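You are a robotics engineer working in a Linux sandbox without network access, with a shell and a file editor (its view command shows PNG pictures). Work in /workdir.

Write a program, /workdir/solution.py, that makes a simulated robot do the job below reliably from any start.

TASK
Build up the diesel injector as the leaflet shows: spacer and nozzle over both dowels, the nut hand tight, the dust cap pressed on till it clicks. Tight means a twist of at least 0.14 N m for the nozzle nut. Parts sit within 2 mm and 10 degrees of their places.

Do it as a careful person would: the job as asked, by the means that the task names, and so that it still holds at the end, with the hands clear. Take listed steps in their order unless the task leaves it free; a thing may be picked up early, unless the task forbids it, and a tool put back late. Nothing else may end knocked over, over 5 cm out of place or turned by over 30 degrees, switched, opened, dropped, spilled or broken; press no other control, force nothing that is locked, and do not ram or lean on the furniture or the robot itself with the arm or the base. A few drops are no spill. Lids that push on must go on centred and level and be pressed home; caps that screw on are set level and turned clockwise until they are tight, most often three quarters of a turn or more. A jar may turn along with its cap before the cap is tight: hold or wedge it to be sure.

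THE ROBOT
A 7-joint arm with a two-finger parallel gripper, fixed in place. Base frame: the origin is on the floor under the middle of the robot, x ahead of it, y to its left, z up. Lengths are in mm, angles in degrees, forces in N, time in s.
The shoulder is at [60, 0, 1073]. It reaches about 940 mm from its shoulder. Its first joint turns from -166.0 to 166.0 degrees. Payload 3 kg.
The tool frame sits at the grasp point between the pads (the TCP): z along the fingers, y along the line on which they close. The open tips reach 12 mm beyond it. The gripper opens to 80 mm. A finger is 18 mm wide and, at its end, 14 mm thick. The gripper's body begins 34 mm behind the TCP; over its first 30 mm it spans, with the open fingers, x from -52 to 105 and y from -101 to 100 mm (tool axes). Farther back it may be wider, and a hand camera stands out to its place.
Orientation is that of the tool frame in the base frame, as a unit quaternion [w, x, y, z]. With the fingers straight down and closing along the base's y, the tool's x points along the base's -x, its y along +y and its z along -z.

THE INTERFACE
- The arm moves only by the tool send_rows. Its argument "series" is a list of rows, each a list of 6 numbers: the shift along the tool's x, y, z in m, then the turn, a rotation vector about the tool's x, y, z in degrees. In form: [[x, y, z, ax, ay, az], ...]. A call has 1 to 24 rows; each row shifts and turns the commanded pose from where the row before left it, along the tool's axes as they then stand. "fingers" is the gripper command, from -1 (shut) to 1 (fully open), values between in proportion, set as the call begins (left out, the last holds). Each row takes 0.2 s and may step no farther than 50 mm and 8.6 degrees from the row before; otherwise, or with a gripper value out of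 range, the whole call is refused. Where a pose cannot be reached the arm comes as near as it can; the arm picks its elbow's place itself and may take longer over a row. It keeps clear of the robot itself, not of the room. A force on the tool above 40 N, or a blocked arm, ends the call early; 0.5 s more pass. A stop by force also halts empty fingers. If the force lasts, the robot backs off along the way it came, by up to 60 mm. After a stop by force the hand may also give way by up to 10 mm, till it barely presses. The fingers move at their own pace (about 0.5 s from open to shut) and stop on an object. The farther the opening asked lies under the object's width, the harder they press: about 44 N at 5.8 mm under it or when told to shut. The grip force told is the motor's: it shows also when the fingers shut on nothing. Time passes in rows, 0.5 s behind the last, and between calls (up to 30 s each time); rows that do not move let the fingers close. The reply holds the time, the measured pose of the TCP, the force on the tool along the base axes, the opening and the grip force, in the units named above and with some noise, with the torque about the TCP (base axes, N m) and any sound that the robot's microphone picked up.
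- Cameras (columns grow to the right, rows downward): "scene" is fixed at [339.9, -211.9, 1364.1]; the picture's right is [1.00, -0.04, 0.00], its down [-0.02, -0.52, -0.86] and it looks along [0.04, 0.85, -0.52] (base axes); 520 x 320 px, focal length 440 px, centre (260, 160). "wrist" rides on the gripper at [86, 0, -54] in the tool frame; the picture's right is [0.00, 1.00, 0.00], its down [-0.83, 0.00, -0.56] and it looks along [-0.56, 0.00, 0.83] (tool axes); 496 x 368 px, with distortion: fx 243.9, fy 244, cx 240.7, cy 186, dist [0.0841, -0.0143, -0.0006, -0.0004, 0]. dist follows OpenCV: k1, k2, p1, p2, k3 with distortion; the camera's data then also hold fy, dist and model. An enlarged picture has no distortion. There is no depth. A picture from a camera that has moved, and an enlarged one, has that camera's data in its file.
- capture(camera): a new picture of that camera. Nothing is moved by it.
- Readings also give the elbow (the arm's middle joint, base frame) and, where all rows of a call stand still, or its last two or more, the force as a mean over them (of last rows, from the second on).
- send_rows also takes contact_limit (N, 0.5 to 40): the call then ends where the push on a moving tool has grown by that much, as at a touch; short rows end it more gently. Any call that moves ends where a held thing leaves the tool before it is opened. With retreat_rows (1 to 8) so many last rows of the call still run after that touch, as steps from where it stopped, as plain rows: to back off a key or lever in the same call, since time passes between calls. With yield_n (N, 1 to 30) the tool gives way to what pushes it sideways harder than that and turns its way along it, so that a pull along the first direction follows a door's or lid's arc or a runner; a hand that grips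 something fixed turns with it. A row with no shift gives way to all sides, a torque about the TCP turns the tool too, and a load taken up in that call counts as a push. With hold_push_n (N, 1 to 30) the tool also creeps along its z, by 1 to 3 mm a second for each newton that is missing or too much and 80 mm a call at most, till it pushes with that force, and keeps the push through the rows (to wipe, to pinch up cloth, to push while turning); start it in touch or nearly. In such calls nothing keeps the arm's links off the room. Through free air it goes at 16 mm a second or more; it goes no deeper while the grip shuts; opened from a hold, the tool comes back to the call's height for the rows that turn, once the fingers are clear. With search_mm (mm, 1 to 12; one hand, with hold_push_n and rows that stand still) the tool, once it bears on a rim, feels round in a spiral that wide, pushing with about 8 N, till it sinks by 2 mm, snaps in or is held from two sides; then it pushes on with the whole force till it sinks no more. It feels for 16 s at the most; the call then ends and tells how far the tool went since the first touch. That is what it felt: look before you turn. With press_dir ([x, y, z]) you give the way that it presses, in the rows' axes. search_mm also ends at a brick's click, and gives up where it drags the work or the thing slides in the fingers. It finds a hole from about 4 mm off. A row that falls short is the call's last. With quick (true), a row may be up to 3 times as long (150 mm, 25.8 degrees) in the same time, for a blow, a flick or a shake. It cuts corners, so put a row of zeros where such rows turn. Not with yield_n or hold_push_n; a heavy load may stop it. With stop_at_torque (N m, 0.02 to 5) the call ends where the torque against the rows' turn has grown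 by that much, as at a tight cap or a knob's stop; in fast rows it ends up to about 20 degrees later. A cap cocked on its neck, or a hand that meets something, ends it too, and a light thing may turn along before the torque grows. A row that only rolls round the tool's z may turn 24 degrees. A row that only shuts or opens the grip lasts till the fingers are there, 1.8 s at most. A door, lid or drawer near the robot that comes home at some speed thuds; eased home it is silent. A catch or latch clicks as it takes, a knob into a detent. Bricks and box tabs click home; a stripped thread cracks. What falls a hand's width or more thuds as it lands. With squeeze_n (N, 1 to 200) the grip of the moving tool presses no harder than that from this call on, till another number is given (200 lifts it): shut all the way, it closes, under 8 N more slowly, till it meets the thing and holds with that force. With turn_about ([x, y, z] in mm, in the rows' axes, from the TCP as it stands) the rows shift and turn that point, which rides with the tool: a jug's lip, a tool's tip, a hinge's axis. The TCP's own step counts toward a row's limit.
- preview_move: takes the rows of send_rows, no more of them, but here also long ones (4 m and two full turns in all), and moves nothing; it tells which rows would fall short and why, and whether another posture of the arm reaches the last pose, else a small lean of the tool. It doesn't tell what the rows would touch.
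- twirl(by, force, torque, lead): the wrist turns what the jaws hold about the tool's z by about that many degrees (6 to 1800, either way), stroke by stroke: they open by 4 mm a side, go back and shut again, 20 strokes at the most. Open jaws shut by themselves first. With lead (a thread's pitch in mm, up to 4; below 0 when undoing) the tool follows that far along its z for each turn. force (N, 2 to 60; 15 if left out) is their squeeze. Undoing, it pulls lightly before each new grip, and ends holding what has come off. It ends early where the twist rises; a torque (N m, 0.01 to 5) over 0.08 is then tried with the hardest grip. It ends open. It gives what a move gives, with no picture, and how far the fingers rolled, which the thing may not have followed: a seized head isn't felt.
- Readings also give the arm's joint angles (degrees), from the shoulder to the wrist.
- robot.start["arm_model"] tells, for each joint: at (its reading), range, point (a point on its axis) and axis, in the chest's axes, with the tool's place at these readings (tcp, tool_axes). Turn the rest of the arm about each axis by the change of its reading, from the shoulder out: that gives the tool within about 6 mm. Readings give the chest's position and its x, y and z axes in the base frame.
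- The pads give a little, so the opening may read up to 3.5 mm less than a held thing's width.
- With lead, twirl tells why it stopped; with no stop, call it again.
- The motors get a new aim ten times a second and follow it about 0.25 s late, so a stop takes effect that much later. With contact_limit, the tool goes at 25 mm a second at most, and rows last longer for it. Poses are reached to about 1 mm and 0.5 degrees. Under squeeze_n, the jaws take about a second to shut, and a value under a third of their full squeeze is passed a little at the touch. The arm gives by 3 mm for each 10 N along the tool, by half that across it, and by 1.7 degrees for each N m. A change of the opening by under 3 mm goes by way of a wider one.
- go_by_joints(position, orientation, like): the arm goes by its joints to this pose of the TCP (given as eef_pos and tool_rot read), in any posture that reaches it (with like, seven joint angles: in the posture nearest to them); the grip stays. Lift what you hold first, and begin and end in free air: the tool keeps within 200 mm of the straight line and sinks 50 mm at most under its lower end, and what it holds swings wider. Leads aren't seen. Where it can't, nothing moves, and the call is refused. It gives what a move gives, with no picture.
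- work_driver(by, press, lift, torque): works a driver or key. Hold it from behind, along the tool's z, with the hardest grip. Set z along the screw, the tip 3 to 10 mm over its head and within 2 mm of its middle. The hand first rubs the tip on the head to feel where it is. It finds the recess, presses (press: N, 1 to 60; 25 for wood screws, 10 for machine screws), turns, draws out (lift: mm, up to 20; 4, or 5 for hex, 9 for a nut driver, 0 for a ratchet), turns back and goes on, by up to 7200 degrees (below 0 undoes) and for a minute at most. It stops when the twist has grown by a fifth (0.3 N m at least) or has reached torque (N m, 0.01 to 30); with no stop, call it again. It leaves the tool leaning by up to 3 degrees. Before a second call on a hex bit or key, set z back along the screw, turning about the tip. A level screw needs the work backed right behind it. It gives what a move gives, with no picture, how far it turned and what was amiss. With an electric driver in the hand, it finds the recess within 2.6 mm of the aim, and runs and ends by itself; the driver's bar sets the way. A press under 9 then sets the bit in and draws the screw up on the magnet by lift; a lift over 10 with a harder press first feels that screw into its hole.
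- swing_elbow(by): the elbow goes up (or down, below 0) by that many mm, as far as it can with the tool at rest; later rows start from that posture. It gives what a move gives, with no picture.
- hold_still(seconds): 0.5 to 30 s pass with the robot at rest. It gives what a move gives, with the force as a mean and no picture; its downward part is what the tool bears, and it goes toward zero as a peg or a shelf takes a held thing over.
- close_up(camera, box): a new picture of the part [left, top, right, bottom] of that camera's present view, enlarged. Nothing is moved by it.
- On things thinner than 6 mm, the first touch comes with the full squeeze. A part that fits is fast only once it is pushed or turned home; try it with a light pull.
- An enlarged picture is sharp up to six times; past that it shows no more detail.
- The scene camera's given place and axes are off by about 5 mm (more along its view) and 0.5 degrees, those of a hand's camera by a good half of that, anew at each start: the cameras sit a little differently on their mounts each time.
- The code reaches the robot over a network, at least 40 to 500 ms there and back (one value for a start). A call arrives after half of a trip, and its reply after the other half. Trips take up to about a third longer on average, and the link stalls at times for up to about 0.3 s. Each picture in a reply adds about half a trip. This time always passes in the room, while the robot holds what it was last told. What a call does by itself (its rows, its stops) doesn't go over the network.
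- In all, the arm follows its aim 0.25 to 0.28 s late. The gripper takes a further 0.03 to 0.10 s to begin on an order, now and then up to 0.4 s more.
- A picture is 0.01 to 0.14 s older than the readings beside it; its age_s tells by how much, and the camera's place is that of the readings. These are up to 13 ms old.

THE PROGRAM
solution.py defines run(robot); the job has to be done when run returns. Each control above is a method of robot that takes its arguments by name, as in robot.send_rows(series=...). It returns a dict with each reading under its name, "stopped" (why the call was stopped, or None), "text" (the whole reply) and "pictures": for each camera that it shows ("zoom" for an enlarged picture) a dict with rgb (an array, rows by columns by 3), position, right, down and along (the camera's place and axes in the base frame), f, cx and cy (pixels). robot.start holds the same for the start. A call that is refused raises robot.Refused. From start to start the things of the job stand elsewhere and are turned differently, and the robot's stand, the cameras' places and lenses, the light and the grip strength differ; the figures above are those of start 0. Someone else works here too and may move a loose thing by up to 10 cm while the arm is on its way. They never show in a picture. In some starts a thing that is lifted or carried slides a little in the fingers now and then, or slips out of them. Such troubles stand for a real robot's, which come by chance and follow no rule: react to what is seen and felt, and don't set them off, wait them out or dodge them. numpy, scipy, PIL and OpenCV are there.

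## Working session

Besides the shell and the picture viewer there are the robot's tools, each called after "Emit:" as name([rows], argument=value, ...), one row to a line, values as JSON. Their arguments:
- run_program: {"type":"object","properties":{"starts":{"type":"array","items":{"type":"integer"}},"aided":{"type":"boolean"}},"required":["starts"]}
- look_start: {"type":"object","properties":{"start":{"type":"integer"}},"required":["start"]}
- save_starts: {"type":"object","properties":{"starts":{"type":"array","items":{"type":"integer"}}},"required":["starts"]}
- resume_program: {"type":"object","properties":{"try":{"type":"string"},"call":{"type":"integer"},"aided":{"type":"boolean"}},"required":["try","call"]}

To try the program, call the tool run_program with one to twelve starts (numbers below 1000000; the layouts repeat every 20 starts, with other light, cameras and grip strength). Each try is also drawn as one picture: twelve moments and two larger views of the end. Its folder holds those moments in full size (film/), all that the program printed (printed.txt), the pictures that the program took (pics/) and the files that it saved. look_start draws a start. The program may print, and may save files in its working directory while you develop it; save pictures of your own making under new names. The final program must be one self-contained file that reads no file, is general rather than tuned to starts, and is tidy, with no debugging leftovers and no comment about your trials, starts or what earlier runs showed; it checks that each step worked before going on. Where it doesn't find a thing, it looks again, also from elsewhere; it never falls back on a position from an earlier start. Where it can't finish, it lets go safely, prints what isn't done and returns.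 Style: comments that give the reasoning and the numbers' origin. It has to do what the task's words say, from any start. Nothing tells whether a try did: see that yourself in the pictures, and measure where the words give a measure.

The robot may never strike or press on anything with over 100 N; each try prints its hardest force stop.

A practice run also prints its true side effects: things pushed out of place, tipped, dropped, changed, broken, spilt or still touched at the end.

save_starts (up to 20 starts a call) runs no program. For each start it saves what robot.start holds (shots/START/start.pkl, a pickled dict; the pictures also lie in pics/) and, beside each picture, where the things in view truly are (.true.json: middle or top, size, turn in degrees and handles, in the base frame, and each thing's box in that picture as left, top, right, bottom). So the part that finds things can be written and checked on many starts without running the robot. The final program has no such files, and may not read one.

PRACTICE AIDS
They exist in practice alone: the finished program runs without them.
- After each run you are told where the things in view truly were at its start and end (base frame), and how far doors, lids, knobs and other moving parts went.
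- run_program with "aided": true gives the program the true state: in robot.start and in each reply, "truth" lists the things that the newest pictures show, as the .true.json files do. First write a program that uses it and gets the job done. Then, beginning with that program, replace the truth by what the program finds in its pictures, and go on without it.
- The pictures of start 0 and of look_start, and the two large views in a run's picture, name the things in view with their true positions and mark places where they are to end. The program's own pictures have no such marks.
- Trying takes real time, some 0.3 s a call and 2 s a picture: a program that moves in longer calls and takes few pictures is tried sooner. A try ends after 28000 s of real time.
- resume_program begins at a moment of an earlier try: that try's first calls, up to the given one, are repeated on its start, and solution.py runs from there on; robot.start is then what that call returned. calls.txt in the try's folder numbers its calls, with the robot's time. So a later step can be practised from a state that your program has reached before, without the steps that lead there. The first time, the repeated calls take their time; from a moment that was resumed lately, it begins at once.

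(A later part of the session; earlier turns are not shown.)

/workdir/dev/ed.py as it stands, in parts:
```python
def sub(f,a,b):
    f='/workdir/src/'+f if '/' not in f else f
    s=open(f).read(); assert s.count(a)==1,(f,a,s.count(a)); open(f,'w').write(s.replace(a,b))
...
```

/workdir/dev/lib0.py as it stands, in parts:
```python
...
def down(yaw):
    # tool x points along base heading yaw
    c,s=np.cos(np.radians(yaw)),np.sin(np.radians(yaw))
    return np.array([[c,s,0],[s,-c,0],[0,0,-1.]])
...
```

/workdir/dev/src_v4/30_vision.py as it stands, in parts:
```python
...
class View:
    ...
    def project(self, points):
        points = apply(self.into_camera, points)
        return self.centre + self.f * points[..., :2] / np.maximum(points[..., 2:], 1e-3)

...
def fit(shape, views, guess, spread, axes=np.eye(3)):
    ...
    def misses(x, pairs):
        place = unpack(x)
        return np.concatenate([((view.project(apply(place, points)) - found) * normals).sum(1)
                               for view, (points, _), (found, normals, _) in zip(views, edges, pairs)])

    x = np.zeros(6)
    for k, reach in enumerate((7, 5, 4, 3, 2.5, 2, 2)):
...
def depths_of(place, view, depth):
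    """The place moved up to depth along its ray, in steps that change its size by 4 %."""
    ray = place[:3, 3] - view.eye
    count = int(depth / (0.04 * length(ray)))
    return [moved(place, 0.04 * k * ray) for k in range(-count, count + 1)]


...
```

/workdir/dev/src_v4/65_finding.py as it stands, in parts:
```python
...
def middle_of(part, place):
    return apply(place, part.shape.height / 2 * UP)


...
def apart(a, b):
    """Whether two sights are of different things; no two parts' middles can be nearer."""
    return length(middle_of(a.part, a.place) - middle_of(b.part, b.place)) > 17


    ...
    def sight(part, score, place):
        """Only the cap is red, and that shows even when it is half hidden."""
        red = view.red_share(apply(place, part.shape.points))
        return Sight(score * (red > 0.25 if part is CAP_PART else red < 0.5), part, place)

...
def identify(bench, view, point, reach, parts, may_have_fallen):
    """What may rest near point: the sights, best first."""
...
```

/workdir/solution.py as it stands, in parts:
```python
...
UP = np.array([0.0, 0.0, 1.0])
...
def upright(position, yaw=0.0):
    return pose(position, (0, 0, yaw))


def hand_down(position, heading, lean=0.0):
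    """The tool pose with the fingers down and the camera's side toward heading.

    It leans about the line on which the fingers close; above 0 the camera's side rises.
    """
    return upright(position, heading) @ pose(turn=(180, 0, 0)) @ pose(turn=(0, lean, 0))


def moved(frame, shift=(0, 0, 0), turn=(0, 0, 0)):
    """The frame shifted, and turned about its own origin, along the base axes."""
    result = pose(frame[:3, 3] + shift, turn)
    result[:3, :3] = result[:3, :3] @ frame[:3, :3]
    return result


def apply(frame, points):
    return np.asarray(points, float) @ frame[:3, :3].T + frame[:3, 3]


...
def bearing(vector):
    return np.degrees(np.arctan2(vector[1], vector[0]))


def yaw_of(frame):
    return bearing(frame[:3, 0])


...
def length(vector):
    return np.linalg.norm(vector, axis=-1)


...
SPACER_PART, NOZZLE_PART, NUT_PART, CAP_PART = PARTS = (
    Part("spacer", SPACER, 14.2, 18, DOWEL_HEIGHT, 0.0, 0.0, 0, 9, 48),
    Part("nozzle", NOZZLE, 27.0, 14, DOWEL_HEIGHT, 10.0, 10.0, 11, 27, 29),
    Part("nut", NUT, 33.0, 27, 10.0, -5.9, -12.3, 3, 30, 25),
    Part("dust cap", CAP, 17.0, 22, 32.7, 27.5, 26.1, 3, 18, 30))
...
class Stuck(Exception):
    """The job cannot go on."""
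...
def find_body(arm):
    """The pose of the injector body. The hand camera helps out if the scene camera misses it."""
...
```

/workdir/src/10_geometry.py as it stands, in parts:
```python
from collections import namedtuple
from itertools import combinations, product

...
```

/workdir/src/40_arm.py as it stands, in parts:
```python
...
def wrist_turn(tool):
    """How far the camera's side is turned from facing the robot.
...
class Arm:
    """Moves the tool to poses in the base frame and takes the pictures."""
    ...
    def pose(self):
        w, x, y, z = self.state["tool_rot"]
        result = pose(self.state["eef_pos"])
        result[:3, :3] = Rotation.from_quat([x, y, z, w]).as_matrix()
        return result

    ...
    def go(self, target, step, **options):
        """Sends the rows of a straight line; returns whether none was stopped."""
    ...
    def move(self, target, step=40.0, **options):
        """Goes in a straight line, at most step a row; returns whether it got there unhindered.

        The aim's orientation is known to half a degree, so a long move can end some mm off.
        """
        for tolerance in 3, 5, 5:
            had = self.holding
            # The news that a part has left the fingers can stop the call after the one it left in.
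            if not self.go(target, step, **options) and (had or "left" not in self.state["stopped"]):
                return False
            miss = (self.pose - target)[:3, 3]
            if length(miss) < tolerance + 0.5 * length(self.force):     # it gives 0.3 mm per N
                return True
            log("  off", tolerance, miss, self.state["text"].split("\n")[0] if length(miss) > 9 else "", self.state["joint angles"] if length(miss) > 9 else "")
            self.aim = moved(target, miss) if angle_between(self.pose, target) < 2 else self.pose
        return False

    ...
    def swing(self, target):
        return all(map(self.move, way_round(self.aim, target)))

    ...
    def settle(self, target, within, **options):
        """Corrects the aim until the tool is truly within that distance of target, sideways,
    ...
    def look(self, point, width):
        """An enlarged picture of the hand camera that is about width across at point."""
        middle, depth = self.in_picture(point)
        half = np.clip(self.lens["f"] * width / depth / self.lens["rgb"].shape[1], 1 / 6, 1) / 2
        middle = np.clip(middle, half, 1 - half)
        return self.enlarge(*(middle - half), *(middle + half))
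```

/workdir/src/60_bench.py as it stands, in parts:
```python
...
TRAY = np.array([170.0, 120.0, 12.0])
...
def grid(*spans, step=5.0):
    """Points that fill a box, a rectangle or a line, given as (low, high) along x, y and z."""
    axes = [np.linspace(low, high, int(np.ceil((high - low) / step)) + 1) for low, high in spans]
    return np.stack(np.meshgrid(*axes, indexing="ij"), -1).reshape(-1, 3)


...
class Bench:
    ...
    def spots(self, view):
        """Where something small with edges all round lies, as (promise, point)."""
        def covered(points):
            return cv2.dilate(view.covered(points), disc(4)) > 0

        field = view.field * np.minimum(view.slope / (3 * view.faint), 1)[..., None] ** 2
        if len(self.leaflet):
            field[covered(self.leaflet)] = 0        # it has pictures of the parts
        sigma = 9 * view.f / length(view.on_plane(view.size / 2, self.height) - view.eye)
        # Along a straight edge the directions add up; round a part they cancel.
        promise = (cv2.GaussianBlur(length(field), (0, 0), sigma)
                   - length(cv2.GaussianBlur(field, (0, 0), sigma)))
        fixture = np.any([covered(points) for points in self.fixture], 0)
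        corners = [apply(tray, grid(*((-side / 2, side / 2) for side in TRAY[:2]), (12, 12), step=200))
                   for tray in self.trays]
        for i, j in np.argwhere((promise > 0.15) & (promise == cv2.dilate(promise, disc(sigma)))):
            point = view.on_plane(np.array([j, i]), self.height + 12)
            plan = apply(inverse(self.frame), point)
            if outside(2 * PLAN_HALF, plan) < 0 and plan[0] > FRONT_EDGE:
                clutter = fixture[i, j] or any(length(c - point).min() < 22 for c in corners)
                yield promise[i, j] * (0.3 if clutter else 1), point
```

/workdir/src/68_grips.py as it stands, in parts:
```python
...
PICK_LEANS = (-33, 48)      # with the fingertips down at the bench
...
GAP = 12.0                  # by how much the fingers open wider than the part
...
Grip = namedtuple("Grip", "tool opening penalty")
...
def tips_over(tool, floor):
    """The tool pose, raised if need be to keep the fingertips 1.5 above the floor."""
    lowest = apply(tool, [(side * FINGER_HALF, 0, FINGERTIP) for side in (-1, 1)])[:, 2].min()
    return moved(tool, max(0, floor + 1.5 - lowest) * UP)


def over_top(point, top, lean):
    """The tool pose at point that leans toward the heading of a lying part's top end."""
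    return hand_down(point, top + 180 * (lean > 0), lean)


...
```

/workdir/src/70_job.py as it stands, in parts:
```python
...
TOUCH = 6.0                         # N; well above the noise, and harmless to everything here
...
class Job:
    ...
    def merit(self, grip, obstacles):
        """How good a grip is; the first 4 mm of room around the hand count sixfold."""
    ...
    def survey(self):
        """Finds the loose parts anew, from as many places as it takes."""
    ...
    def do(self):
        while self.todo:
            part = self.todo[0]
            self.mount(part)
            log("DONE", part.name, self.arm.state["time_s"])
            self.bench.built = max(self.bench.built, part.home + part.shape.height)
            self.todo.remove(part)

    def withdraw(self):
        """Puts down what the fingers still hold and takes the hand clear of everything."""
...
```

```bash
cd /workdir && cat src/70_job.py; cat dev/log.py
```

```text
# ---------------------------------------------------------------- the job

IN_HAND = (3, 1, 3, 1, 4, 4)        # a fit's freedom in the tool's axes: the pads fix y and roll
ON_AXIS = (0.15, 0.15, 2, 0.5, 0.5, 5)      # that of a part that is down on the injector
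CAUGHT = (1, 1, 2, 3, 3, 5)                 # and of one that has caught on the way
TOUCH = 6.0                         # N; well above the noise, and harmless to everything here
PUSH = 10.0                         # N; enough for a chamfer to shift the hand by 1 mm
# From these places in the bench's frame, and headings, the hand camera looks the bench over.
VIEWPOINTS = ((-140, 0, 180), (-140, 300, 180), (-140, -300, 180), (0, 80, 90), (0, -80, 270),
              (-60, 200, 150), (-60, -200, 210))
VIEWPOINT_HEIGHT = 360.0
CARRYING_STEP = 20.0                # a row; 100 mm/s, so that a part that slips isn't flung
NUT_PITCH = 1.5
NUT_TORQUE = 0.25                   # N m; 0.14 is asked for, and the reading is good to about 0.03
# Where a part that has caught on an edge is aimed next; the chamfers take in about 1 mm.
NUDGES = (0, 0), (0, 0), (0.7, 0), (-0.7, 0), (0, 0.7), (0, -0.7)


class Job:
    def __init__(self, arm, body):
        self.arm = arm
        self.body = body
        self.bench = Bench(body)
        self.todo = list(PARTS)
        self.held = None        # the pose of the held part in the tool's frame
        self.misses = []        # the grips that came to nothing

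    # ------------------------------------------------------------ getting about

    def room(self, obstacles, tool, opening):
        return self.bench.clearance(obstacles, tool, opening, self.arm.links(tool))

    def route(self, target):
        """Up, across and down, no higher than it takes to clear everything by 15."""
        start, bench = self.arm.aim, self.bench
        hanging = max(0, length(self.held[:3, 3]) - FINGERTIP) if self.arm.holding else 0
        lowest = min(max(start[2, 3], target[2, 3]), bench.height + 220)
        obstacles = bench.obstacles()
        for height in lowest + np.array([0, 20, 45, 80, 130, 190]):
            up, over = (moved(end, max(0, height - end[2, 3]) * UP) for end in (start, target))
            way = [up] + way_round(up, over)
            samples = (moved(a, share * (b - a)[:3, 3]) @ pose(turn=share * turn_of(inverse(a) @ b))
                       for a, b in zip(way, way[1:]) for share in np.linspace(0, 1, 24))
            if height > bench.height + 220 or all(
                    self.room(obstacles, tool, 50) > 15 + hanging for tool in samples):
                break
        return way + [target]

    def travel(self, target):
        """Goes to target over everything; returns whether it got there with what it held."""
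        arm, had = self.arm, self.arm.holding
        for point in self.route(target):
            if length((point - arm.aim)[:3, 3]) > 0.5 or angle_between(point, arm.aim) > 0.3:
                if not arm.move(point, CARRYING_STEP if had else 40) or arm.holding != had:
                    return False
        return True

    def merit(self, grip, obstacles):
        """How good a grip is; the first 4 mm of room around the hand count sixfold."""
        room = self.room(obstacles, grip.tool, grip.opening)
        if room < -4:       # the hand's boxes are a little large, and a light part gives way
            return -np.inf
        failures = sum(difference(grip.tool, miss) < 15 for miss in self.misses)
        if failures > 2:
            return -np.inf
        return (5 * min(room, 4) + min(room, 12) - grip.penalty - 10 * failures
                - self.arm.strain(grip.tool))

    def choose(self, options, part=None):
        """The best grip in reach, or None. The part is no obstacle to it."""
        obstacles, tried = self.bench.obstacles(but=part), []
        rated = [(self.merit(grip, obstacles), grip) for grip in options]
        for merit, grip in sorted(rated, key=lambda entry: -entry[0]):
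            if merit == -np.inf or len(tried) == 24:
                break
            if all(difference(grip.tool, tool) > 14 for tool in tried):
                if self.arm.reaches(self.route(grip.tool)):
                    log("choose", round(self.room(obstacles, grip.tool, grip.opening), 1), round(merit, 1), "wrist", round(wrist_turn(grip.tool)), "lean", round(np.degrees(np.arcsin(grip.tool[2, 0]))), "open", round(grip.opening), "pen", round(grip.penalty, 1), "strain", round(self.arm.strain(grip.tool), 1), "rank", len(tried))
                    return grip
                tried.append(grip.tool)
        log("choose: none", len(rated), len(tried))
        return None

    # ------------------------------------------------------------ finding loose parts

    def places_to_look(self, seen):
        """Where the parts were last seen, and then whatever might be one."""
        last = {part: middle_of(part, place) for part, place in self.bench.loose.items()}
        yield from filter(self.arm.sees, last.values())
        if all(part in last and not self.arm.sees(last[part]) for part in self.missing(seen)):
            return
        # Four tiles, enlarged twice, cover the part of the view that is free of the fingers.
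        spots = [spot for left in (0, 0.48) for top in (0, 0.16)
                 for spot in self.bench.spots(self.arm.enlarge(left, top, left + 0.52, top + 0.52))]
        yield from [point for _, point in sorted(spots, key=lambda spot: -spot[0])[:80]]

    def missing(self, seen):
        return [part for part in self.todo if all(part is not sight.part for sight in assign(seen))]

    def look_over(self, viewpoint, seen):
        """Looks the bench over from one place and adds to seen till no part is missing."""
        arm, bench, done = self.arm, self.bench, []
        x, y, heading = viewpoint
        target = bench.frame @ hand_down((x, y, VIEWPOINT_HEIGHT), heading)
        if not self.travel(target) or arm.twisted:
            if arm.pose[2, 3] < bench.height + 200:
                return
            arm.untwist(target)
        arm.set_fingers(FULL_OPENING)       # out of the way of the leaflet's front edge
        if viewpoint is VIEWPOINTS[0] and difference(arm.pose, target) < 30:
            bench.map(arm.enlarge(0, 0, 1, 1))
        for point in self.places_to_look(seen):
            if any(length((point - other)[:2]) < 20 for other in done):
                continue
            view = arm.look(point, 90)
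            found = identify(bench, view, point, 22, self.todo, self.missing(seen))
            seen += found
            done += [view.on_plane(view.project(middle_of(part, place)), point[2])
                     for score, part, place in found if score > SEEN] or [point]
            if not self.missing(seen):
                return

    def look_closer(self, seen, checked):
        """Goes over the two likeliest of the doubtful sights, and adds what it sees there.

        The camera is on the side away from the fixture, which then hides nothing.
        """
        for _ in range(2):
            missing, known = self.missing(seen), assign(seen) + checked
            doubts = [sight for sight in best_first(seen) if sight.score > MAYBE
                      and sight.part in missing and all(apart(sight, other) for other in known)]
            if not doubts:
                return
            checked.append(doubts[0])
            point = middle_of(doubts[0].part, doubts[0].place)
            away, over = bearing(point - self.body[:3, 3]), [*point[:2], self.bench.height + 200]
            way = self.choose(Grip(hand_down(over, away + turn), FULL_OPENING, abs(turn) / 20)
                              for turn in range(-150, 181, 30))
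            log("closer", round(doubts[0].score, 2), doubts[0].part.name, point.round())
            if way and self.travel(way.tool):
                seen += identify(self.bench, self.arm.look(point, 80), point, 15, self.todo, missing)

    def survey(self):
        """Finds the loose parts anew, from as many places as it takes."""
        seen, checked = [], []
        first = len(self.misses) // 2       # if the first view misleads, another gets its turn
        for k in range(len(VIEWPOINTS)):
            self.look_over(VIEWPOINTS[(first + k) % len(VIEWPOINTS)], seen)
            self.look_closer(seen, checked)
            if not self.missing(seen):
                break
        # In the end a faint sight is better than none; it is checked again before the grip.
        self.bench.loose = {part: place for _, part, place
                            in assign(seen, THERE if self.missing(seen) else SEEN)}
        log("survey", self.arm.state["time_s"], k, [(p.name, middle_of(p, q).round().tolist(), round(tilt_of(q))) for p, q in self.bench.loose.items()])

    # ------------------------------------------------------------ taking and putting down

    def pick(self, part, planned):
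        """Goes for a loose part with about the planned grip; returns whether it has it."""
        arm, shape, place = self.arm, part.shape, self.bench.loose[part]
        before = middle_of(part, place)

        def grip():
            wanted = moved(planned.tool, middle_of(part, place) - before)
            return min(grips(part, place), key=lambda way: difference(way.tool, wanted)
                       + 10 * abs(way.opening - planned.opening)).tool

        arm.set_fingers(planned.opening)
        if not self.travel(moved(planned.tool, 55 * UP)):
            return False
        # Someone may have moved it meanwhile; then the room around it has to be checked anew.
        above = arm.look(before, 60 + shape.height)
        _, again = locate(shape, above, [place], 12, freedom(place), slack=1)
        score, again = locate_turn(shape, above, again, freedom(place))
        best = best_first([Sight(score, part, again),
                           *identify(self.bench, above, before, 12, self.todo, [part])])[0]
        log("above", round(score, 2), round(best.score, 2), best.part.name, middle_of(best.part, best.place) - before, round(tilt_of(best.place)))
        if best.score < THERE or best.part is not part or lies(best.place) != lies(place):
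            return False
        place = best.place
        tool = grip()
        if length((tool - planned.tool)[:3, 3]) > 12 or angle_between(tool, planned.tool) > 31:
            return False
        if not arm.settle(moved(tool, 12 * UP), 1, contact_limit=TOUCH):
            return False
        # A second look from lower down fixes its height, and shows that it is still there.
        near = arm.look(middle_of(part, place), 30 + shape.height)
        score, seen = locate(shape, near, [place], 6, freedom(place))
        log("near", round(score, 2), (seen - place)[:3, 3])
        if score < MAYBE or length((seen - place)[:3, 3]) > 3:
            return False
        place = fit(shape, [above, near], seen, freedom(place))
        return self.close_on(part, place, grip())

    def close_on(self, part, place, grip):
        """Comes down the last bit and grips; returns whether the part is between the fingers."""
        arm = self.arm
        arm.move(grip, step=2, contact_limit=TOUCH)
        if arm.pose[2, 3] > grip[2, 3] + 2.5:
            return False
        arm.set_fingers(0)
        self.held = inverse(arm.pose) @ squeezed(part, place, arm.pose)
        log("grip", np.round(arm.state["joint angles"]).astype(int)[3:], arm.opening, self.held[:3, 3], "at", place[:3, 3], round(yaw_of(place), 1), round(tilt_of(place)))
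        return arm.holding

    def look_at_held(self, part):
        """Measures anew how the part sits between the fingers; returns whether it was seen."""
        arm, shape = self.arm, part.shape
        if not arm.holding:
            return False
        axes, expected = arm.pose[:3, :3], arm.pose @ self.held
        view = arm.look(middle_of(part, expected), 30 + 1.2 * shape.height)
        score, place = locate(shape, view, [expected], 1.5, IN_HAND, axes)
        log("held at first", round(score, 2))
        if score < CLEAR:      # it may have slid or tipped between the pads
            guesses = [guess for tip in range(-24, 25, 6)
                       for guess in depths_of(arm.pose @ pose(turn=(0, tip, 0)) @ self.held, view, 12)]
            better, other = locate(shape, view, guesses, 12, IN_HAND, axes, slack=0.6, tries=4)
            place = other if better > score else place
        score, place = locate_turn(shape, view, place, IN_HAND, axes)
        log("held", round(score, 2), (inverse(arm.pose) @ place)[:3, 3], turn_of(inverse(arm.pose) @ place @ inverse(self.held)))
        if score > THERE:
            self.held = inverse(arm.pose) @ place
        return score > THERE

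    def free_spot(self):
        """A place on the bare bench, near the hand, with room for it to lean every way."""
        arm, bench = self.arm, self.bench
        spots = apply(bench.frame, grid((-130, 40), (-420, 420), (0, 0), step=12))
        spots = spots[[bench.floor(spot) == bench.height for spot in spots]]
        obstacles = bench.obstacles()
        tall = obstacles[obstacles[:, 2] > bench.height + 20]
        # The hand's body passes over the trays, but not over what is taller.
        room = np.minimum(KDTree(obstacles[:, :2]).query(spots[:, :2])[0],
                          KDTree(tall[:, :2]).query(spots[:, :2])[0] - 60)
        awkward = np.maximum(0, np.abs(length((spots - arm.shoulder)[:, :2]) - 520) - 50)
        return spots[np.argmax(np.minimum(room, 60) - awkward / 3
                               - length(spots - arm.aim[:3, 3]) / 25)]

    def ways_to_put_down(self, part):
        """The poses that set the held part down on a free spot: best upright, else lying."""
        arm, floor, spot = self.arm, self.bench.height, self.free_spot()
        obstacles = self.bench.obstacles()
        for turn, lean in product(range(0, 360, 20), range(-41, 60, 3)):
            place = hand_down(spot, bearing(arm.aim[:3, 1]) + 90 + turn, lean) @ self.held
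            place = lowered(part.shape, moved(place, spot - middle_of(part, place)), floor)
            tilt = abs(wrap(tilt_of(place), 180 if part is SPACER_PART else 360))
            penalty = max(0, tilt - 8) / 2
            if tilt > part.steady:      # then it should lie so that it can be stood up next time
                handle, top = apply(place, part.handle * UP), bearing(place[:3, 2])
                later = max(self.merit(Grip(tips_over(over_top(handle, top, other), floor),
                                            part.width + GAP, 0), obstacles) for other in PICK_LEANS)
                penalty = 60 + abs(tilt - 90) / 3 - max(later, -30)
            yield Grip(tips_over(place @ inverse(self.held), floor),
                       max(part.width, arm.opening) + GAP,
                       penalty + abs(lean) / 20 + abs(wrap(turn)) / 20)

    def put_down(self, part):
        arm = self.arm
        for _ in range(4):
            way = self.choose(self.ways_to_put_down(part), part)
            if way is None:
                break
            if self.travel(moved(way.tool, 30 * UP)):
                log("put down", np.round(arm.state["joint angles"]).astype(int)[3:], way.tool[:3, 3], tilt_of(way.tool @ self.held))
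                if arm.settle(moved(way.tool, 6 * UP), 2, step=8, contact_limit=3):
                    arm.move(moved(way.tool, -0.5 * UP), step=1.5, contact_limit=3)
                self.bench.loose[part] = arm.pose @ self.held
                self.let_go(part)
            if not arm.holding:
                return
            self.misses.append(way.tool)
        raise Stuck(f"there is no way to put the {part.name} down")

    def let_go(self, part):
        arm = self.arm
        arm.set_fingers(max(part.width, arm.opening if arm.shut else 0) + GAP)
        arm.shift(55 * UP)

    def fetch(self, part):
        """Takes a part from the bench; returns whether the fingers now hold it upright."""
        self.survey()
        if part not in self.bench.loose:
            raise Stuck(f"the {part.name} was not found")
        grip = self.choose(grips(part, self.bench.loose[part]), part)
        if grip is None:
            raise Stuck(f"the fingers can't get at the {part.name}")
        if not self.pick(part, grip):
            self.misses.append(grip.tool)
            return False
        del self.bench.loose[part]
        if tilt_of(self.arm.pose @ self.held) > 30:
            self.put_down(part)
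        return self.arm.holding

    # ------------------------------------------------------------ at the injector

    def on_injector(self, part):
        """The pose of the part if it is on the injector's axis, at whatever height; else None."""
        arm, shape, home = self.arm, part.shape, part.home
        for turn in 0, 50:
            heading = bearing(arm.aim[:3, 1]) + 90 - turn * np.sign(wrist_turn(arm.aim) - 45)
            arm.swing(hand_down(self.body[:3, 3] + (max(home + shape.height, 48) + 30) * UP, heading))
            for top, spread in (home + 8, ON_AXIS), (self.bench.built, CAUGHT):
                view = arm.look(self.body[:3, 3] + (home + top + shape.height) / 2 * UP,
                                35 + 1.2 * shape.height + top - home)
                guesses = [guess for height in np.arange(home, max(top, home + 8) + 1, 2)
                           for guess in turns_of(shape, moved(self.body, height * UP), 20)]
                _, place = locate(shape, view, guesses, 1.5, spread)
                score, place = locate_turn(shape, view, place, spread)
                log("on injector", part.name, round(score, 2), (place - self.body)[:3, 3], round(tilt_of(place), 1), round(wrap(yaw_of(place) - yaw_of(self.body), shape.period or 1), 1))
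                aside, ray = (place - self.body)[:2, 3], middle_of(part, place) - view.eye
                if score > THERE and length(aside) < 4:
                    # One picture is unsure of distance; the ray's nearest point to the axis isn't.
                    return moved(place, -ray * (aside @ ray[:2]) / (ray[:2] @ ray[:2]))
        return None

    def grip_on_injector(self, part, place):
        """Goes over the part on the injector and returns the tool pose that takes it."""
        arm = self.arm
        place = moved(place, (self.body - place)[:3, 3] * [1, 1, 0])
        grip = min(grips(part, place), key=lambda way: way.penalty + arm.strain(way.tool)).tool
        arm.swing(moved(grip, (arm.aim - grip)[2, 3] * UP))
        arm.settle(moved(grip, 2 * UP), 0.4, contact_limit=TOUCH)
        return grip

    def seated(self, part):
        """The tool poses that put the held part on its seat: two over the dowels, else any."""
        step = 180 if part.shape.period == 180 else 2
        return [moved(self.body, part.seat * UP, (0, 0, turn)) @ inverse(self.held)
                for turn in range(0, 360, step)]

    def line_up(self, part):
        """The tool pose that seats the part as it is now held, or None if it isn't seen.

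        It is measured in the posture in which it goes on: the arm's own errors vary with that.
        """
        arm = self.arm
        for _ in range(3):
            if not self.look_at_held(part):
                return None
            target = min(self.seated(part), key=lambda tool: angle_between(tool, arm.aim))
            if length((target - arm.aim)[:2, 3]) + angle_between(target, arm.aim) / 4 < 3:
                break
            arm.move(moved(target, (self.bench.built - part.seat + 12) * UP))
        return target

    def slide_on(self, part):
        """Carries the held part over and lowers it onto its seat; returns whether it is there."""
        arm = self.arm
        target = min(self.seated(part),
                     key=lambda tool: arm.strain(tool) + angle_between(tool, arm.aim) / 200)
        # With 22 to spare it clears the injector even if it has slid down in the fingers.
        if not self.travel(moved(target, (self.bench.built - part.seat + 22) * UP)):
            return False
        for x, y in NUDGES:
            target = self.line_up(part)
            if target is None:
                return False
            if arm.settle(moved(target, (x, y, part.entry - part.seat + 3)), 0.3, contact_limit=TOUCH):
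                log("settled", (arm.pose - arm.aim)[:3, 3])
                arm.move(moved(target, (x, y, -5)), step=2, contact_limit=PUSH)
                log("down", (arm.pose - target)[:3, 3], arm.force)
            self.look_at_held(part)
            if not arm.holding:
                return False
            height = (arm.pose @ self.held - self.body)[2, 3] - part.seat
            log("height", round(height, 2))
            if height < (2.5 if part is NUT_PART else 1.2):
                return True
            arm.shift((self.bench.built - part.seat + 12 - height) * UP)
        return False

    def screw_down(self, nut):
        """Turns the nut clockwise; returns whether the twist rose to the torque."""
        arm = self.arm
        # 2 higher than for carrying, the fingertips stay off the skirt while they follow it down.
        self.grip_on_injector(NUT_PART, nut)
        for _ in range(3):      # the thread is four turns long
            arm.call("twirl", by=1080, force=20, torque=NUT_TORQUE, lead=NUT_PITCH)
            log("twirl", arm.state["time_s"], arm.pose[:3, 3], arm.state["stopped"])
            if arm.state["stopped"]:
                break
        return "torque asked for" in arm.state["text"]

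    def press_cap(self):
        """Pushes the held cap down till it clicks, with 30 N at the most; returns whether it did."""
        arm, start = self.arm, self.arm.aim
        for _ in range(12):
            if arm.clicked or arm.force[2] > 30:
                break
            arm.shift(-1.5 * UP)
            log("press", (arm.pose - start)[:3, 3], arm.force)
        arm.move(moved(start, 1 * UP))
        return arm.clicked

    def finish(self, part):
        """Brings a part that is on the injector home; returns False if it isn't on it."""
        arm = self.arm
        fast = part in (SPACER_PART, NOZZLE_PART)       # these two only have to be all the way down
        for _ in range(6):
            if part is CAP_PART:
                fast = self.press_cap() if arm.holding else arm.clicked
            self.let_go(part)
            place = self.on_injector(part)
            if place is None:
                return False
            height = (place - self.body)[2, 3]
            log("above home", round(height - part.home, 2))
            if fast and height < part.home + 1.5:
                return True
            if part is NUT_PART and height < part.seat + 2.5:
                fast = self.screw_down(place)
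            elif self.close_on(part, place, self.grip_on_injector(part, place)):
                if not self.slide_on(part) and arm.holding:
                    self.put_down(part)
                    return False
        raise Stuck(f"the {part.name} is on the injector but not home")

    def mount(self, part):
        """Finds a part and puts it on the injector, starting afresh when something goes wrong."""
        arm, self.misses = self.arm, []
        for _ in range(24):
            if self.fetch(part):
                arm.clicked = False
                if not self.slide_on(part) and arm.holding:
                    self.put_down(part)
                # If it left the fingers over the injector, it may have dropped onto it.
                elif length((arm.pose - self.body)[:2, 3]) < 25 and self.finish(part):
                    return
        raise Stuck(f"the {part.name} could not be put on")

    def do(self):
        while self.todo:
            part = self.todo[0]
            self.mount(part)
            log("DONE", part.name, self.arm.state["time_s"])
            self.bench.built = max(self.bench.built, part.home + part.shape.height)
            self.todo.remove(part)

    def withdraw(self):
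        """Puts down what the fingers still hold and takes the hand clear of everything."""
        arm = self.arm
        if arm.holding:     # no free place could be reached, so it goes straight down till it rests
            arm.shift((self.bench.height + FINGERTIP - arm.aim[2, 3]) * UP, step=5, contact_limit=3)
            self.let_go(self.todo[0])
        arm.shift(max(0, self.bench.height + 280 - arm.aim[2, 3]) * UP)


def run(robot):
    arm, job = Arm(robot), None
    try:
        job = Job(arm, find_body(arm))
        job.do()
    except (Stuck, robot.Refused) as reason:
        names = ", ".join(part.name for part in (job.todo if job else PARTS))
        print(f"Stopped: {reason}. Not done: {names}.")
    if job:
        job.withdraw()


np.set_printoptions(suppress=True, precision=2, linewidth=250, legacy="1.25")
_LOG = open("log.txt", "w")
def log(*a):
    print(*a, file=_LOG, flush=True)
```

```bash
cd /workdir && cp -r src dev/src_v5 && cat > /tmp/e.py <<'EOF'
exec(open('/workdir/dev/ed.py').read())
sub('src/10_geometry.py', 'from collections import namedtuple\n', '''"""Builds up a diesel injector: spacer and nozzle over the dowels, nut tight, dust cap pressed on.

The injector body is measured first, from several sides, which also calibrates the hand camera.
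Then each part in turn is found by laying the edges of its model on enlarged pictures, taken,
measured between the fingers, lowered onto the injector and checked there with the hand off it.
The nut is turned till the twist rises, and the cap pressed till it clicks. Whenever a check fails,
as when a part has been moved or has slipped, the bench is looked over again; a part that lies on
its side is stood up first.
"""
from collections import namedtuple
''')
sub('src/70_job.py', '''        self.survey()
        if part not in self.bench.loose:
            raise Stuck(f"the {part.name} was not found")
''', '''        self.survey()
        if part not in self.bench.loose:    # it may have been moved to a place already searched
            self.survey()
        if part not in self.bench.loose:
            raise Stuck(f"the {part.name} was not found")
''')
sub('src/70_job.py', '''        fast = part in (SPACER_PART, NOZZLE_PART)       # these two only have to be all the way down
''', '''        # Spacer and nozzle only have to be all the way down. For the others the twist or the click
        # is the proof, and the picture only has to agree.
        fast, tolerance = (True, 1.5) if part in (SPACER_PART, NOZZLE_PART) else (False, 2.0)
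''')
sub('src/70_job.py', 'if fast and height < part.home + 1.5:', 'if fast and height < part.home + tolerance:')
EOF
cat dev/ed.py; python3 /tmp/e.py; ./build.sh final; awk 'length>100{print FILENAME": "FNR": "length": "$0}' solution.py; python3 -m pyflakes solution.py 2>&1 | head; grep -n "log" solution.py
```

```text
def sub(f,a,b):
    f='/workdir/src/'+f if '/' not in f else f
    s=open(f).read(); assert s.count(a)==1,(f,a,s.count(a)); open(f,'w').write(s.replace(a,b))
def cut(f,a,b,new):
    f='/workdir/src/'+f if '/' not in f else f
    s=open(f).read(); i=s.index(a); j=s.index(b,i); open(f,'w').write(s[:i]+new+s[j:])
1600 solution.py
solution.py: 425: 103:                                for view, (points, _), (found, normals, _) in zip(views, edges, pairs)])
solution.py: 582: 101:             if not self.go(target, step, **options) and (had or "left" not in self.state["stopped"]):
solution.py: 898: 104:         return [upright(points[i, j] - height * UP, yaw_of(self.frame) + yaws[scores[:, i, j].argmax()])
solution.py: 952: 103:         corners = [apply(tray, grid(*((-side / 2, side / 2) for side in TRAY[:2]), (12, 12), step=200))
solution.py: 1058: 101:     return max((choice for choice in choices if all(apart(*two) for two in combinations(choice, 2))),
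solution.py: 1152: 101:     return moved(place, middle - middle_of(part, place) + across * (across @ (tool[:3, 3] - middle)))
solution.py: 1292: 101:                 seen += identify(self.bench, self.arm.look(point, 80), point, 15, self.todo, missing)
solution.py: 1364: 103:                        for guess in depths_of(arm.pose @ pose(turn=(0, tip, 0)) @ self.held, view, 12)]
solution.py: 1398: 101:                                             part.width + GAP, 0), obstacles) for other in PICK_LEANS)
solution.py: 1450: 102:             arm.swing(hand_down(self.body[:3, 3] + (max(home + shape.height, 48) + 30) * UP, heading))
solution.py: 1506: 103:             if arm.settle(moved(target, (x, y, part.entry - part.seat + 3)), 0.3, contact_limit=TOUCH):
solution.py: 1529: 101:         """Pushes the held cap down till it clicks, with 30 N at the most; returns whether it did."""
python3.13: No module named pyflakes
724:    mask = cv2.morphologyEx(np.uint8(blue - np.median(blue) > 0.12), cv2.MORPH_CLOSE, disc(2))
729:        miss = length(np.log(np.maximum(sorted(sides)[::-1], 1) / PLATE[:2]))
```

```bash
cd /workdir && cat > /tmp/e.py <<'EOF'
exec(open('/workdir/dev/ed.py').read())
sub('30_vision.py', '''        return np.concatenate([((view.project(apply(place, points)) - found) * normals).sum(1)
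                               for view, (points, _), (found, normals, _) in zip(views, edges, pairs)])
''', '''        return np.concatenate([
            ((view.project(apply(place, points)) - found) * normals).sum(1)
            for view, (points, _), (found, normals, _) in zip(views, edges, pairs)])
''')
sub('40_arm.py', '''            # The news that a part has left the fingers can stop the call after the one it left in.
            if not self.go(target, step, **options) and (had or "left" not in self.state["stopped"]):
                return False
''', '''            arrived = self.go(target, step, **options)
            # The news that a part has left the fingers can stop the call after the one it left in.
            if not arrived and (had or "left" not in self.state["stopped"]):
                return False
''')
sub('60_bench.py', '''        return [upright(points[i, j] - height * UP, yaw_of(self.frame) + yaws[scores[:, i, j].argmax()])
''', '''        turns = yaw_of(self.frame) + yaws[scores.argmax(0)]
        return [upright(points[i, j] - height * UP, turns[i, j])
''')
sub('60_bench.py', '''        corners = [apply(tray, grid(*((-side / 2, side / 2) for side in TRAY[:2]), (12, 12), step=200))
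                   for tray in self.trays]
''', '''        corners = [apply(tray, TRAY * (i, j, 1))
                   for tray in self.trays for i, j in product((-0.5, 0.5), repeat=2)]
''')
sub('60_bench.py', 'any(length(c - point).min() < 22 for c in corners)', 'any(length(corner - point) < 22 for corner in corners)')
sub('65_finding.py', '''    return max((choice for choice in choices if all(apart(*two) for two in combinations(choice, 2))),
               key=lambda choice: sum(sight.score for sight in choice))
''', '''    possible = (choice for choice in choices if all(apart(*two) for two in combinations(choice, 2)))
    return max(possible, key=lambda choice: sum(sight.score for sight in choice))
''')
sub('68_grips.py', '''    return moved(place, middle - middle_of(part, place) + across * (across @ (tool[:3, 3] - middle)))
''', '''    push = across * (across @ (tool[:3, 3] - middle))
    return moved(place, middle + push - middle_of(part, place))
''')
sub('70_job.py', '''                seen += identify(self.bench, self.arm.look(point, 80), point, 15, self.todo, missing)
''', '''                view = self.arm.look(point, 80)
                seen += identify(self.bench, view, point, 15, self.todo, missing)
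''')
sub('70_job.py', '''            guesses = [guess for tip in range(-24, 25, 6)
                       for guess in depths_of(arm.pose @ pose(turn=(0, tip, 0)) @ self.held, view, 12)]
''', '''            tipped = [arm.pose @ pose(turn=(0, tip, 0)) @ self.held for tip in range(-24, 25, 6)]
            guesses = [guess for turned in tipped for guess in depths_of(turned, view, 12)]
''')
sub('70_job.py', '''                later = max(self.merit(Grip(tips_over(over_top(handle, top, other), floor),
                                            part.width + GAP, 0), obstacles) for other in PICK_LEANS)
''', '''                tools = [tips_over(over_top(handle, top, other), floor) for other in PICK_LEANS]
                later = max(self.merit(Grip(tool, part.width + GAP, 0), obstacles) for tool in tools)
''')
sub('70_job.py', '''        for turn in 0, 50:
            heading = bearing(arm.aim[:3, 1]) + 90 - turn * np.sign(wrist_turn(arm.aim) - 45)
            arm.swing(hand_down(self.body[:3, 3] + (max(home + shape.height, 48) + 30) * UP, heading))
''', '''        over = self.body[:3, 3] + (max(home + shape.height, 48) + 30) * UP
        for turn in 0, 50:
            heading = bearing(arm.aim[:3, 1]) + 90 - turn * np.sign(wrist_turn(arm.aim) - 45)
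            arm.swing(hand_down(over, heading))
''')
sub('70_job.py', '''            if arm.settle(moved(target, (x, y, part.entry - part.seat + 3)), 0.3, contact_limit=TOUCH):
''', '''            entry = moved(target, (x, y, part.entry - part.seat + 3))
            if arm.settle(entry, 0.3, contact_limit=TOUCH):
''')
sub('70_job.py', '''"""Pushes the held cap down till it clicks, with 30 N at the most; returns whether it did."""''', '''"""Pushes the held cap down, with 30 N at the most; returns whether it clicked."""''')
sub('70_job.py', '''    arm, job = Arm(robot), None
    try:
        job = Job(arm, find_body(arm))
        job.do()
    except (Stuck, robot.Refused) as reason:
        names = ", ".join(part.name for part in (job.todo if job else PARTS))
        print(f"Stopped: {reason}. Not done: {names}.")
    if job:
        job.withdraw()
''', '''    arm, job = Arm(robot), None
    try:
        job = Job(arm, find_body(arm))
        job.do()
    except (Stuck, robot.Refused) as reason:
        names = ", ".join(part.name for part in (job.todo if job else PARTS))
        print(f"Stopped: {reason}. Not done: {names}.")
    if job:
        job.withdraw()
''')
EOF
python3 /tmp/e.py; ./build.sh final; awk 'length>100{print FILENAME": "FNR": "length": "$0}' solution.py
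cat > /tmp/lint.py <<'EOF'
import ast,re,sys
src=open('/workdir/solution.py').read(); t=ast.parse(src)
names={}
for n in ast.walk(t):
    if isinstance(n,ast.Name) and isinstance(n.ctx,ast.Load): names[n.id]=names.get(n.id,0)+1
    if isinstance(n,ast.Attribute) and isinstance(n.ctx,ast.Load): names[n.attr]=names.get(n.attr,0)+1
for n in ast.walk(t):
    if isinstance(n,(ast.FunctionDef,ast.ClassDef)) and n.name not in names and not n.name.startswith('__'): print('unused def',n.name)
    if isinstance(n,ast.Attribute) and isinstance(n.ctx,ast.Store) and n.attr not in names: print('unused attr',n.attr)
    if isinstance(n,(ast.Import,ast.ImportFrom)):
        for a in n.names:
            if (a.asname or a.name) not in names: print('unused import',a.name)
for n in t.body:
    if isinstance(n,ast.Assign):
        for x in ast.walk(n):
            if isinstance(x,ast.Name) and isinstance(x.ctx,ast.Store) and x.id not in names: print('unused const',x.id)
for f in ast.walk(t):
    if isinstance(f,ast.FunctionDef):
        loads={x.id for x in ast.walk(f) if isinstance(x,ast.Name) and isinstance(x.ctx,ast.Load)}
        for x in ast.walk(f):
            if isinstance(x,ast.Name) and isinstance(x.ctx,ast.Store) and x.id not in loads and x.id!='_': print('unused local',f.name,x.id)
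        for a in f.args.args:
            if a.arg not in loads and a.arg!='self': print('unused arg',f.name,a.arg)
EOF
python3 /tmp/lint.py; grep -n -i -E "start [0-9]|trial|tried|earlier|runs? show" solution.py
```

```text
1607 solution.py
solution.py: 1403: 101:                 later = max(self.merit(Grip(tool, part.width + GAP, 0), obstacles) for tool in tools)
unused def run
1229:        obstacles, tried = self.bench.obstacles(but=part), []
1232:            if merit == -np.inf or len(tried) == 24:
1234:            if all(difference(grip.tool, tool) > 14 for tool in tried):
1237:                tried.append(grip.tool)
```

```bash
cd /workdir && cat > /tmp/e.py <<'EOF'
exec(open('/workdir/dev/ed.py').read())
sub('70_job.py', '''                later = max(self.merit(Grip(tool, part.width + GAP, 0), obstacles) for tool in tools)
''', '''                later = max(self.merit(Grip(way, part.width + GAP, 0), obstacles) for way in tools)
''')
EOF
python3 /tmp/e.py; ./build.sh final; awk 'length>100' solution.py; cp solution.py dev/final_v1.py; ls; ls runs 2>/dev/null | tail -3
```

```text
1607 solution.py
__pycache__
build.sh
dev
pics
runs
shots
solution.py
src
start0
026_start64
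026_start68
026_start75
```

Emit:
run_program(starts=[100,101,102,103,104,105,106,107,108,109,110,111], aided=false)

```text
start 100: the program ran to its end; ended at 483 s after 221 calls; force stops 0; side effects: none; picture: runs/027_start100/film.png
truly, at the start (base frame, mm): spacer disc middle [447.0, 406.0, 745.0], turned 110.0 degrees; injector nozzle middle [506.0, 624.0, 759.0], turned -77.0 degrees; nozzle nut middle [387.0, 477.0, 762.0], turned -130.0 degrees; red dust cap middle [637.0, 489.0, 753.0], turned 179.0 degrees
truly, at the end (base frame, mm): nozzle nut middle [520.0, 477.0, 856.0], turned 179.0 degrees; red dust cap middle [520.0, 477.0, 885.0], turned -142.0 degrees; leaflet middle [644.0, 717.0, 873.0], turned -49.0 degrees; white nozzle tray middle [361.0, 615.0, 746.0], turned -45.0 degrees; white nut tray middle [658.0, 318.0, 746.0], turned -45.0 degrees

start 101: the program ran to its end; ended at 690 s after 258 calls; force stops 0; side effects: none; picture: runs/027_start101/film.png
truly, at the start (base frame, mm): spacer disc middle [578.0, 398.0, 745.0], turned -161.0 degrees; injector nozzle middle [768.0, 165.0, 759.0], turned 18.0 degrees; nozzle nut middle [738.0, 49.0, 762.0], turned -61.0 degrees; red dust cap middle [514.0, -6.0, 753.0], turned 107.0 degrees; white nut tray middle [640.0, -140.0, 746.0], turned -90.0 degrees
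truly, at the end (base frame, mm): nozzle nut middle [655.0, 70.0, 856.0], turned -40.0 degrees; red dust cap middle [655.0, 70.0, 885.0], turned 121.0 degrees; leaflet middle [934.0, 59.0, 873.0], turned -79.0 degrees; white nut tray middle [640.0, -140.0, 746.0], turned -90.0 degrees; white nozzle tray middle [640.0, 280.0, 746.0], turned -90.0 degrees

start 102: the program ran to its end; ended at 625 s after 336 calls; force stops 0; side effects: none; picture: runs/027_start102/film.png
truly, at the start (base frame, mm): spacer disc middle [361.0, 622.0, 745.0], turned -92.0 degrees; injector nozzle middle [300.0, 686.0, 759.0], turned 147.0 degrees; nozzle nut middle [244.0, 406.0, 762.0], turned 4.0 degrees; red dust cap middle [95.0, 493.0, 753.0], turned -5.0 degrees
truly, at the end (base frame, mm): nozzle nut middle [237.0, 619.0, 856.0], turned -32.0 degrees; red dust cap middle [237.0, 619.0, 885.0], turned -10.0 degrees; leaflet middle [455.0, 811.0, 873.0], turned -58.0 degrees; white nut tray middle [375.0, 460.0, 746.0], turned -45.0 degrees; white nozzle tray middle [78.0, 757.0, 746.0], turned -45.0 degrees

start 103: the program ran to its end; ended at 440 s after 249 calls; force stops 0; side effects: none; picture: runs/027_start103/film.png
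truly, at the start (base frame, mm): spacer disc middle [324.0, 602.0, 745.0], turned -42.0 degrees; injector nozzle middle [123.0, 455.0, 759.0], turned -85.0 degrees; nozzle nut middle [432.0, 568.0, 762.0], turned -106.0 degrees; red dust cap middle [553.0, 318.0, 757.0], turned 158.0 degrees; white nozzle tray middle [220.0, 614.0, 746.0], turned -79.0 degrees; white nut tray middle [521.0, 350.0, 746.0], turned -67.0 degrees; leaflet middle [636.0, 576.0, 873.0], turned -42.0 degrees
truly, at the end (base frame, mm): nozzle nut middle [343.0, 442.0, 856.0], turned -53.0 degrees; red dust cap middle [343.0, 442.0, 885.0], turned 146.0 degrees; white nut tray middle [521.0, 350.0, 746.0], turned -67.0 degrees; white nozzle tray middle [220.0, 614.0, 746.0], turned -79.0 degrees; leaflet middle [636.0, 576.0, 873.0], turned -42.0 degrees

start 104: the program ran to its end; ended at 1058 s after 503 calls; force stops 0; side effects: none; picture: runs/027_start104/film.png
truly, at the start (base frame, mm): spacer disc middle [560.0, 222.0, 745.0], turned -86.0 degrees; injector nozzle middle [681.0, 44.0, 759.0], turned 4.0 degrees; nozzle nut middle [850.0, -117.0, 766.0], turned -165.0 degrees; red dust cap middle [848.0, 118.0, 753.0], turned 48.0 degrees
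truly, at the end (base frame, mm): injector nozzle middle [755.0, 119.0, 875.0], turned 90.0 degrees; nozzle nut middle [755.0, 120.0, 856.0], turned -95.0 degrees; red dust cap middle [911.0, 120.0, 753.0], turned 47.0 degrees; white nozzle tray middle [740.0, 330.0, 746.0], turned -90.0 degrees; white nut tray middle [791.0, -82.0, 746.0], turned -101.0 degrees
Stopped: the fingers can't get at the dust cap. Not done: dust cap.

start 105: the program ran to its end; ended at 514 s after 262 calls; force stops 0; side effects: none; picture: runs/027_start105/film.png
truly, at the start (base frame, mm): spacer disc middle [689.0, 126.0, 745.0], turned -32.0 degrees; injector nozzle middle [765.0, 78.0, 759.0], turned -64.0 degrees; nozzle nut middle [744.0, 135.0, 762.0], turned 97.0 degrees; red dust cap middle [771.0, -41.0, 753.0], turned 63.0 degrees
truly, at the end (base frame, mm): nozzle nut middle [655.0, 20.0, 856.0], turned 136.0 degrees; red dust cap middle [655.0, 20.0, 885.0], turned 118.0 degrees; leaflet middle [923.0, -63.0, 873.0], turned -85.0 degrees; white nozzle tray middle [640.0, 230.0, 746.0], turned -90.0 degrees; white nut tray middle [640.0, -190.0, 746.0], turned -90.0 degrees

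start 106: the program ran to its end; ended at 473 s after 242 calls; force stops 0; side effects: none; picture: runs/027_start106/film.png
truly, at the start (base frame, mm): spacer disc middle [316.0, 563.0, 749.0], turned -45.0 degrees; injector nozzle middle [385.0, 584.0, 759.0], turned -27.0 degrees; nozzle nut middle [362.0, 334.0, 762.0], turned 147.0 degrees; red dust cap middle [439.0, 320.0, 753.0], turned -176.0 degrees; white nozzle tray middle [273.0, 511.0, 746.0], turned -45.0 degrees
truly, at the end (base frame, mm): nozzle nut middle [414.0, 442.0, 856.0], turned -180.0 degrees; red dust cap middle [414.0, 442.0, 885.0], turned 174.0 degrees; white nozzle tray middle [273.0, 511.0, 746.0], turned -45.0 degrees; white nut tray middle [551.0, 283.0, 746.0], turned -45.0 degrees; leaflet middle [518.0, 721.0, 873.0], turned -42.0 degrees

start 107: the program ran to its end; ended at 396 s after 238 calls; force stops 0; side effects: none; picture: runs/027_start107/film.png
truly, at the start (base frame, mm): spacer disc middle [205.0, 685.0, 745.0], turned 71.0 degrees; injector nozzle middle [458.0, 603.0, 759.0], turned 69.0 degrees; nozzle nut middle [341.0, 443.0, 762.0], turned 143.0 degrees; red dust cap middle [406.0, 401.0, 753.0], turned -136.0 degrees; white nozzle tray middle [290.0, 615.0, 746.0], turned -45.0 degrees
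truly, at the end (base frame, mm): nozzle nut middle [449.0, 477.0, 856.0], turned -179.0 degrees; red dust cap middle [449.0, 477.0, 885.0], turned -85.0 degrees; white nut tray middle [587.0, 318.0, 746.0], turned -45.0 degrees; white nozzle tray middle [290.0, 615.0, 746.0], turned -45.0 degrees; leaflet middle [689.0, 654.0, 873.0], turned -56.0 degrees

start 108: the program ran to its end; ended at 410 s after 251 calls; force stops 0; side effects: none; picture: runs/027_start108/film.png
truly, at the start (base frame, mm): spacer disc middle [566.0, 610.0, 745.0], turned -77.0 degrees; injector nozzle middle [523.0, 351.0, 759.0], turned 90.0 degrees; nozzle nut middle [670.0, 498.0, 762.0], turned 152.0 degrees; red dust cap middle [551.0, 260.0, 753.0], turned 130.0 degrees; white nut tray middle [693.0, 283.0, 746.0], turned -45.0 degrees
truly, at the end (base frame, mm): spacer disc middle [554.0, 442.0, 851.0], turned 135.0 degrees; injector nozzle middle [555.0, 442.0, 875.0], turned 135.0 degrees; nozzle nut middle [744.0, 549.0, 753.0], turned -16.0 degrees; red dust cap middle [551.0, 260.0, 753.0], turned 130.0 degrees; white nut tray middle [693.0, 283.0, 746.0], turned -45.0 degrees
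Stopped: the fingers can't get at the nut. Not done: nut, dust cap.

start 109: the program ran to its end; ended at 426 s after 243 calls; force stops 0; side effects: none; picture: runs/027_start109/film.png
truly, at the start (base frame, mm): spacer disc middle [516.0, 548.0, 745.0], turned 140.0 degrees; injector nozzle middle [267.0, 477.0, 759.0], turned -163.0 degrees; nozzle nut middle [321.0, 528.0, 762.0], turned -41.0 degrees; red dust cap middle [590.0, 284.0, 753.0], turned 9.0 degrees; white nut tray middle [552.0, 424.0, 746.0], turned -45.0 degrees
truly, at the end (base frame, mm): nozzle nut middle [414.0, 583.0, 856.0], turned 9.0 degrees; red dust cap middle [414.0, 583.0, 885.0], turned 37.0 degrees; leaflet middle [622.0, 775.0, 873.0], turned -40.0 degrees; white nozzle tray middle [255.0, 721.0, 746.0], turned -45.0 degrees; white nut tray middle [552.0, 424.0, 746.0], turned -45.0 degrees

start 110: the program ran to its end; ended at 397 s after 223 calls; force stops 0; side effects: none; picture: runs/027_start110/film.png
truly, at the start (base frame, mm): spacer disc middle [224.0, 434.0, 745.0], turned -126.0 degrees; injector nozzle middle [255.0, 479.0, 759.0], turned -153.0 degrees; nozzle nut middle [194.0, 500.0, 762.0], turned 14.0 degrees; red dust cap middle [344.0, 634.0, 753.0], turned 31.0 degrees
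truly, at the end (base frame, mm): nozzle nut middle [343.0, 513.0, 856.0], turned -49.0 degrees; red dust cap middle [343.0, 513.0, 885.0], turned 81.0 degrees; leaflet middle [444.0, 742.0, 873.0], turned -46.0 degrees; white nozzle tray middle [184.0, 651.0, 746.0], turned -45.0 degrees; white nut tray middle [481.0, 354.0, 746.0], turned -45.0 degrees

start 111: the program ran to its end; ended at 372 s after 211 calls; force stops 0; side effects: none; picture: runs/027_start111/film.png
truly, at the start (base frame, mm): spacer disc middle [128.0, 401.0, 745.0], turned -35.0 degrees; injector nozzle middle [332.0, 234.0, 759.0], turned 154.0 degrees; nozzle nut middle [373.0, 216.0, 762.0], turned 49.0 degrees; red dust cap middle [410.0, 264.0, 753.0], turned 109.0 degrees; white nut tray middle [516.0, 247.0, 746.0], turned -45.0 degrees
truly, at the end (base frame, mm): nozzle nut middle [378.0, 407.0, 856.0], turned 121.0 degrees; red dust cap middle [378.0, 407.0, 885.0], turned 71.0 degrees; leaflet middle [576.0, 618.0, 873.0], turned -52.0 degrees; white nozzle tray middle [219.0, 544.0, 746.0], turned -45.0 degrees; white nut tray middle [516.0, 247.0, 746.0], turned -45.0 degrees
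```

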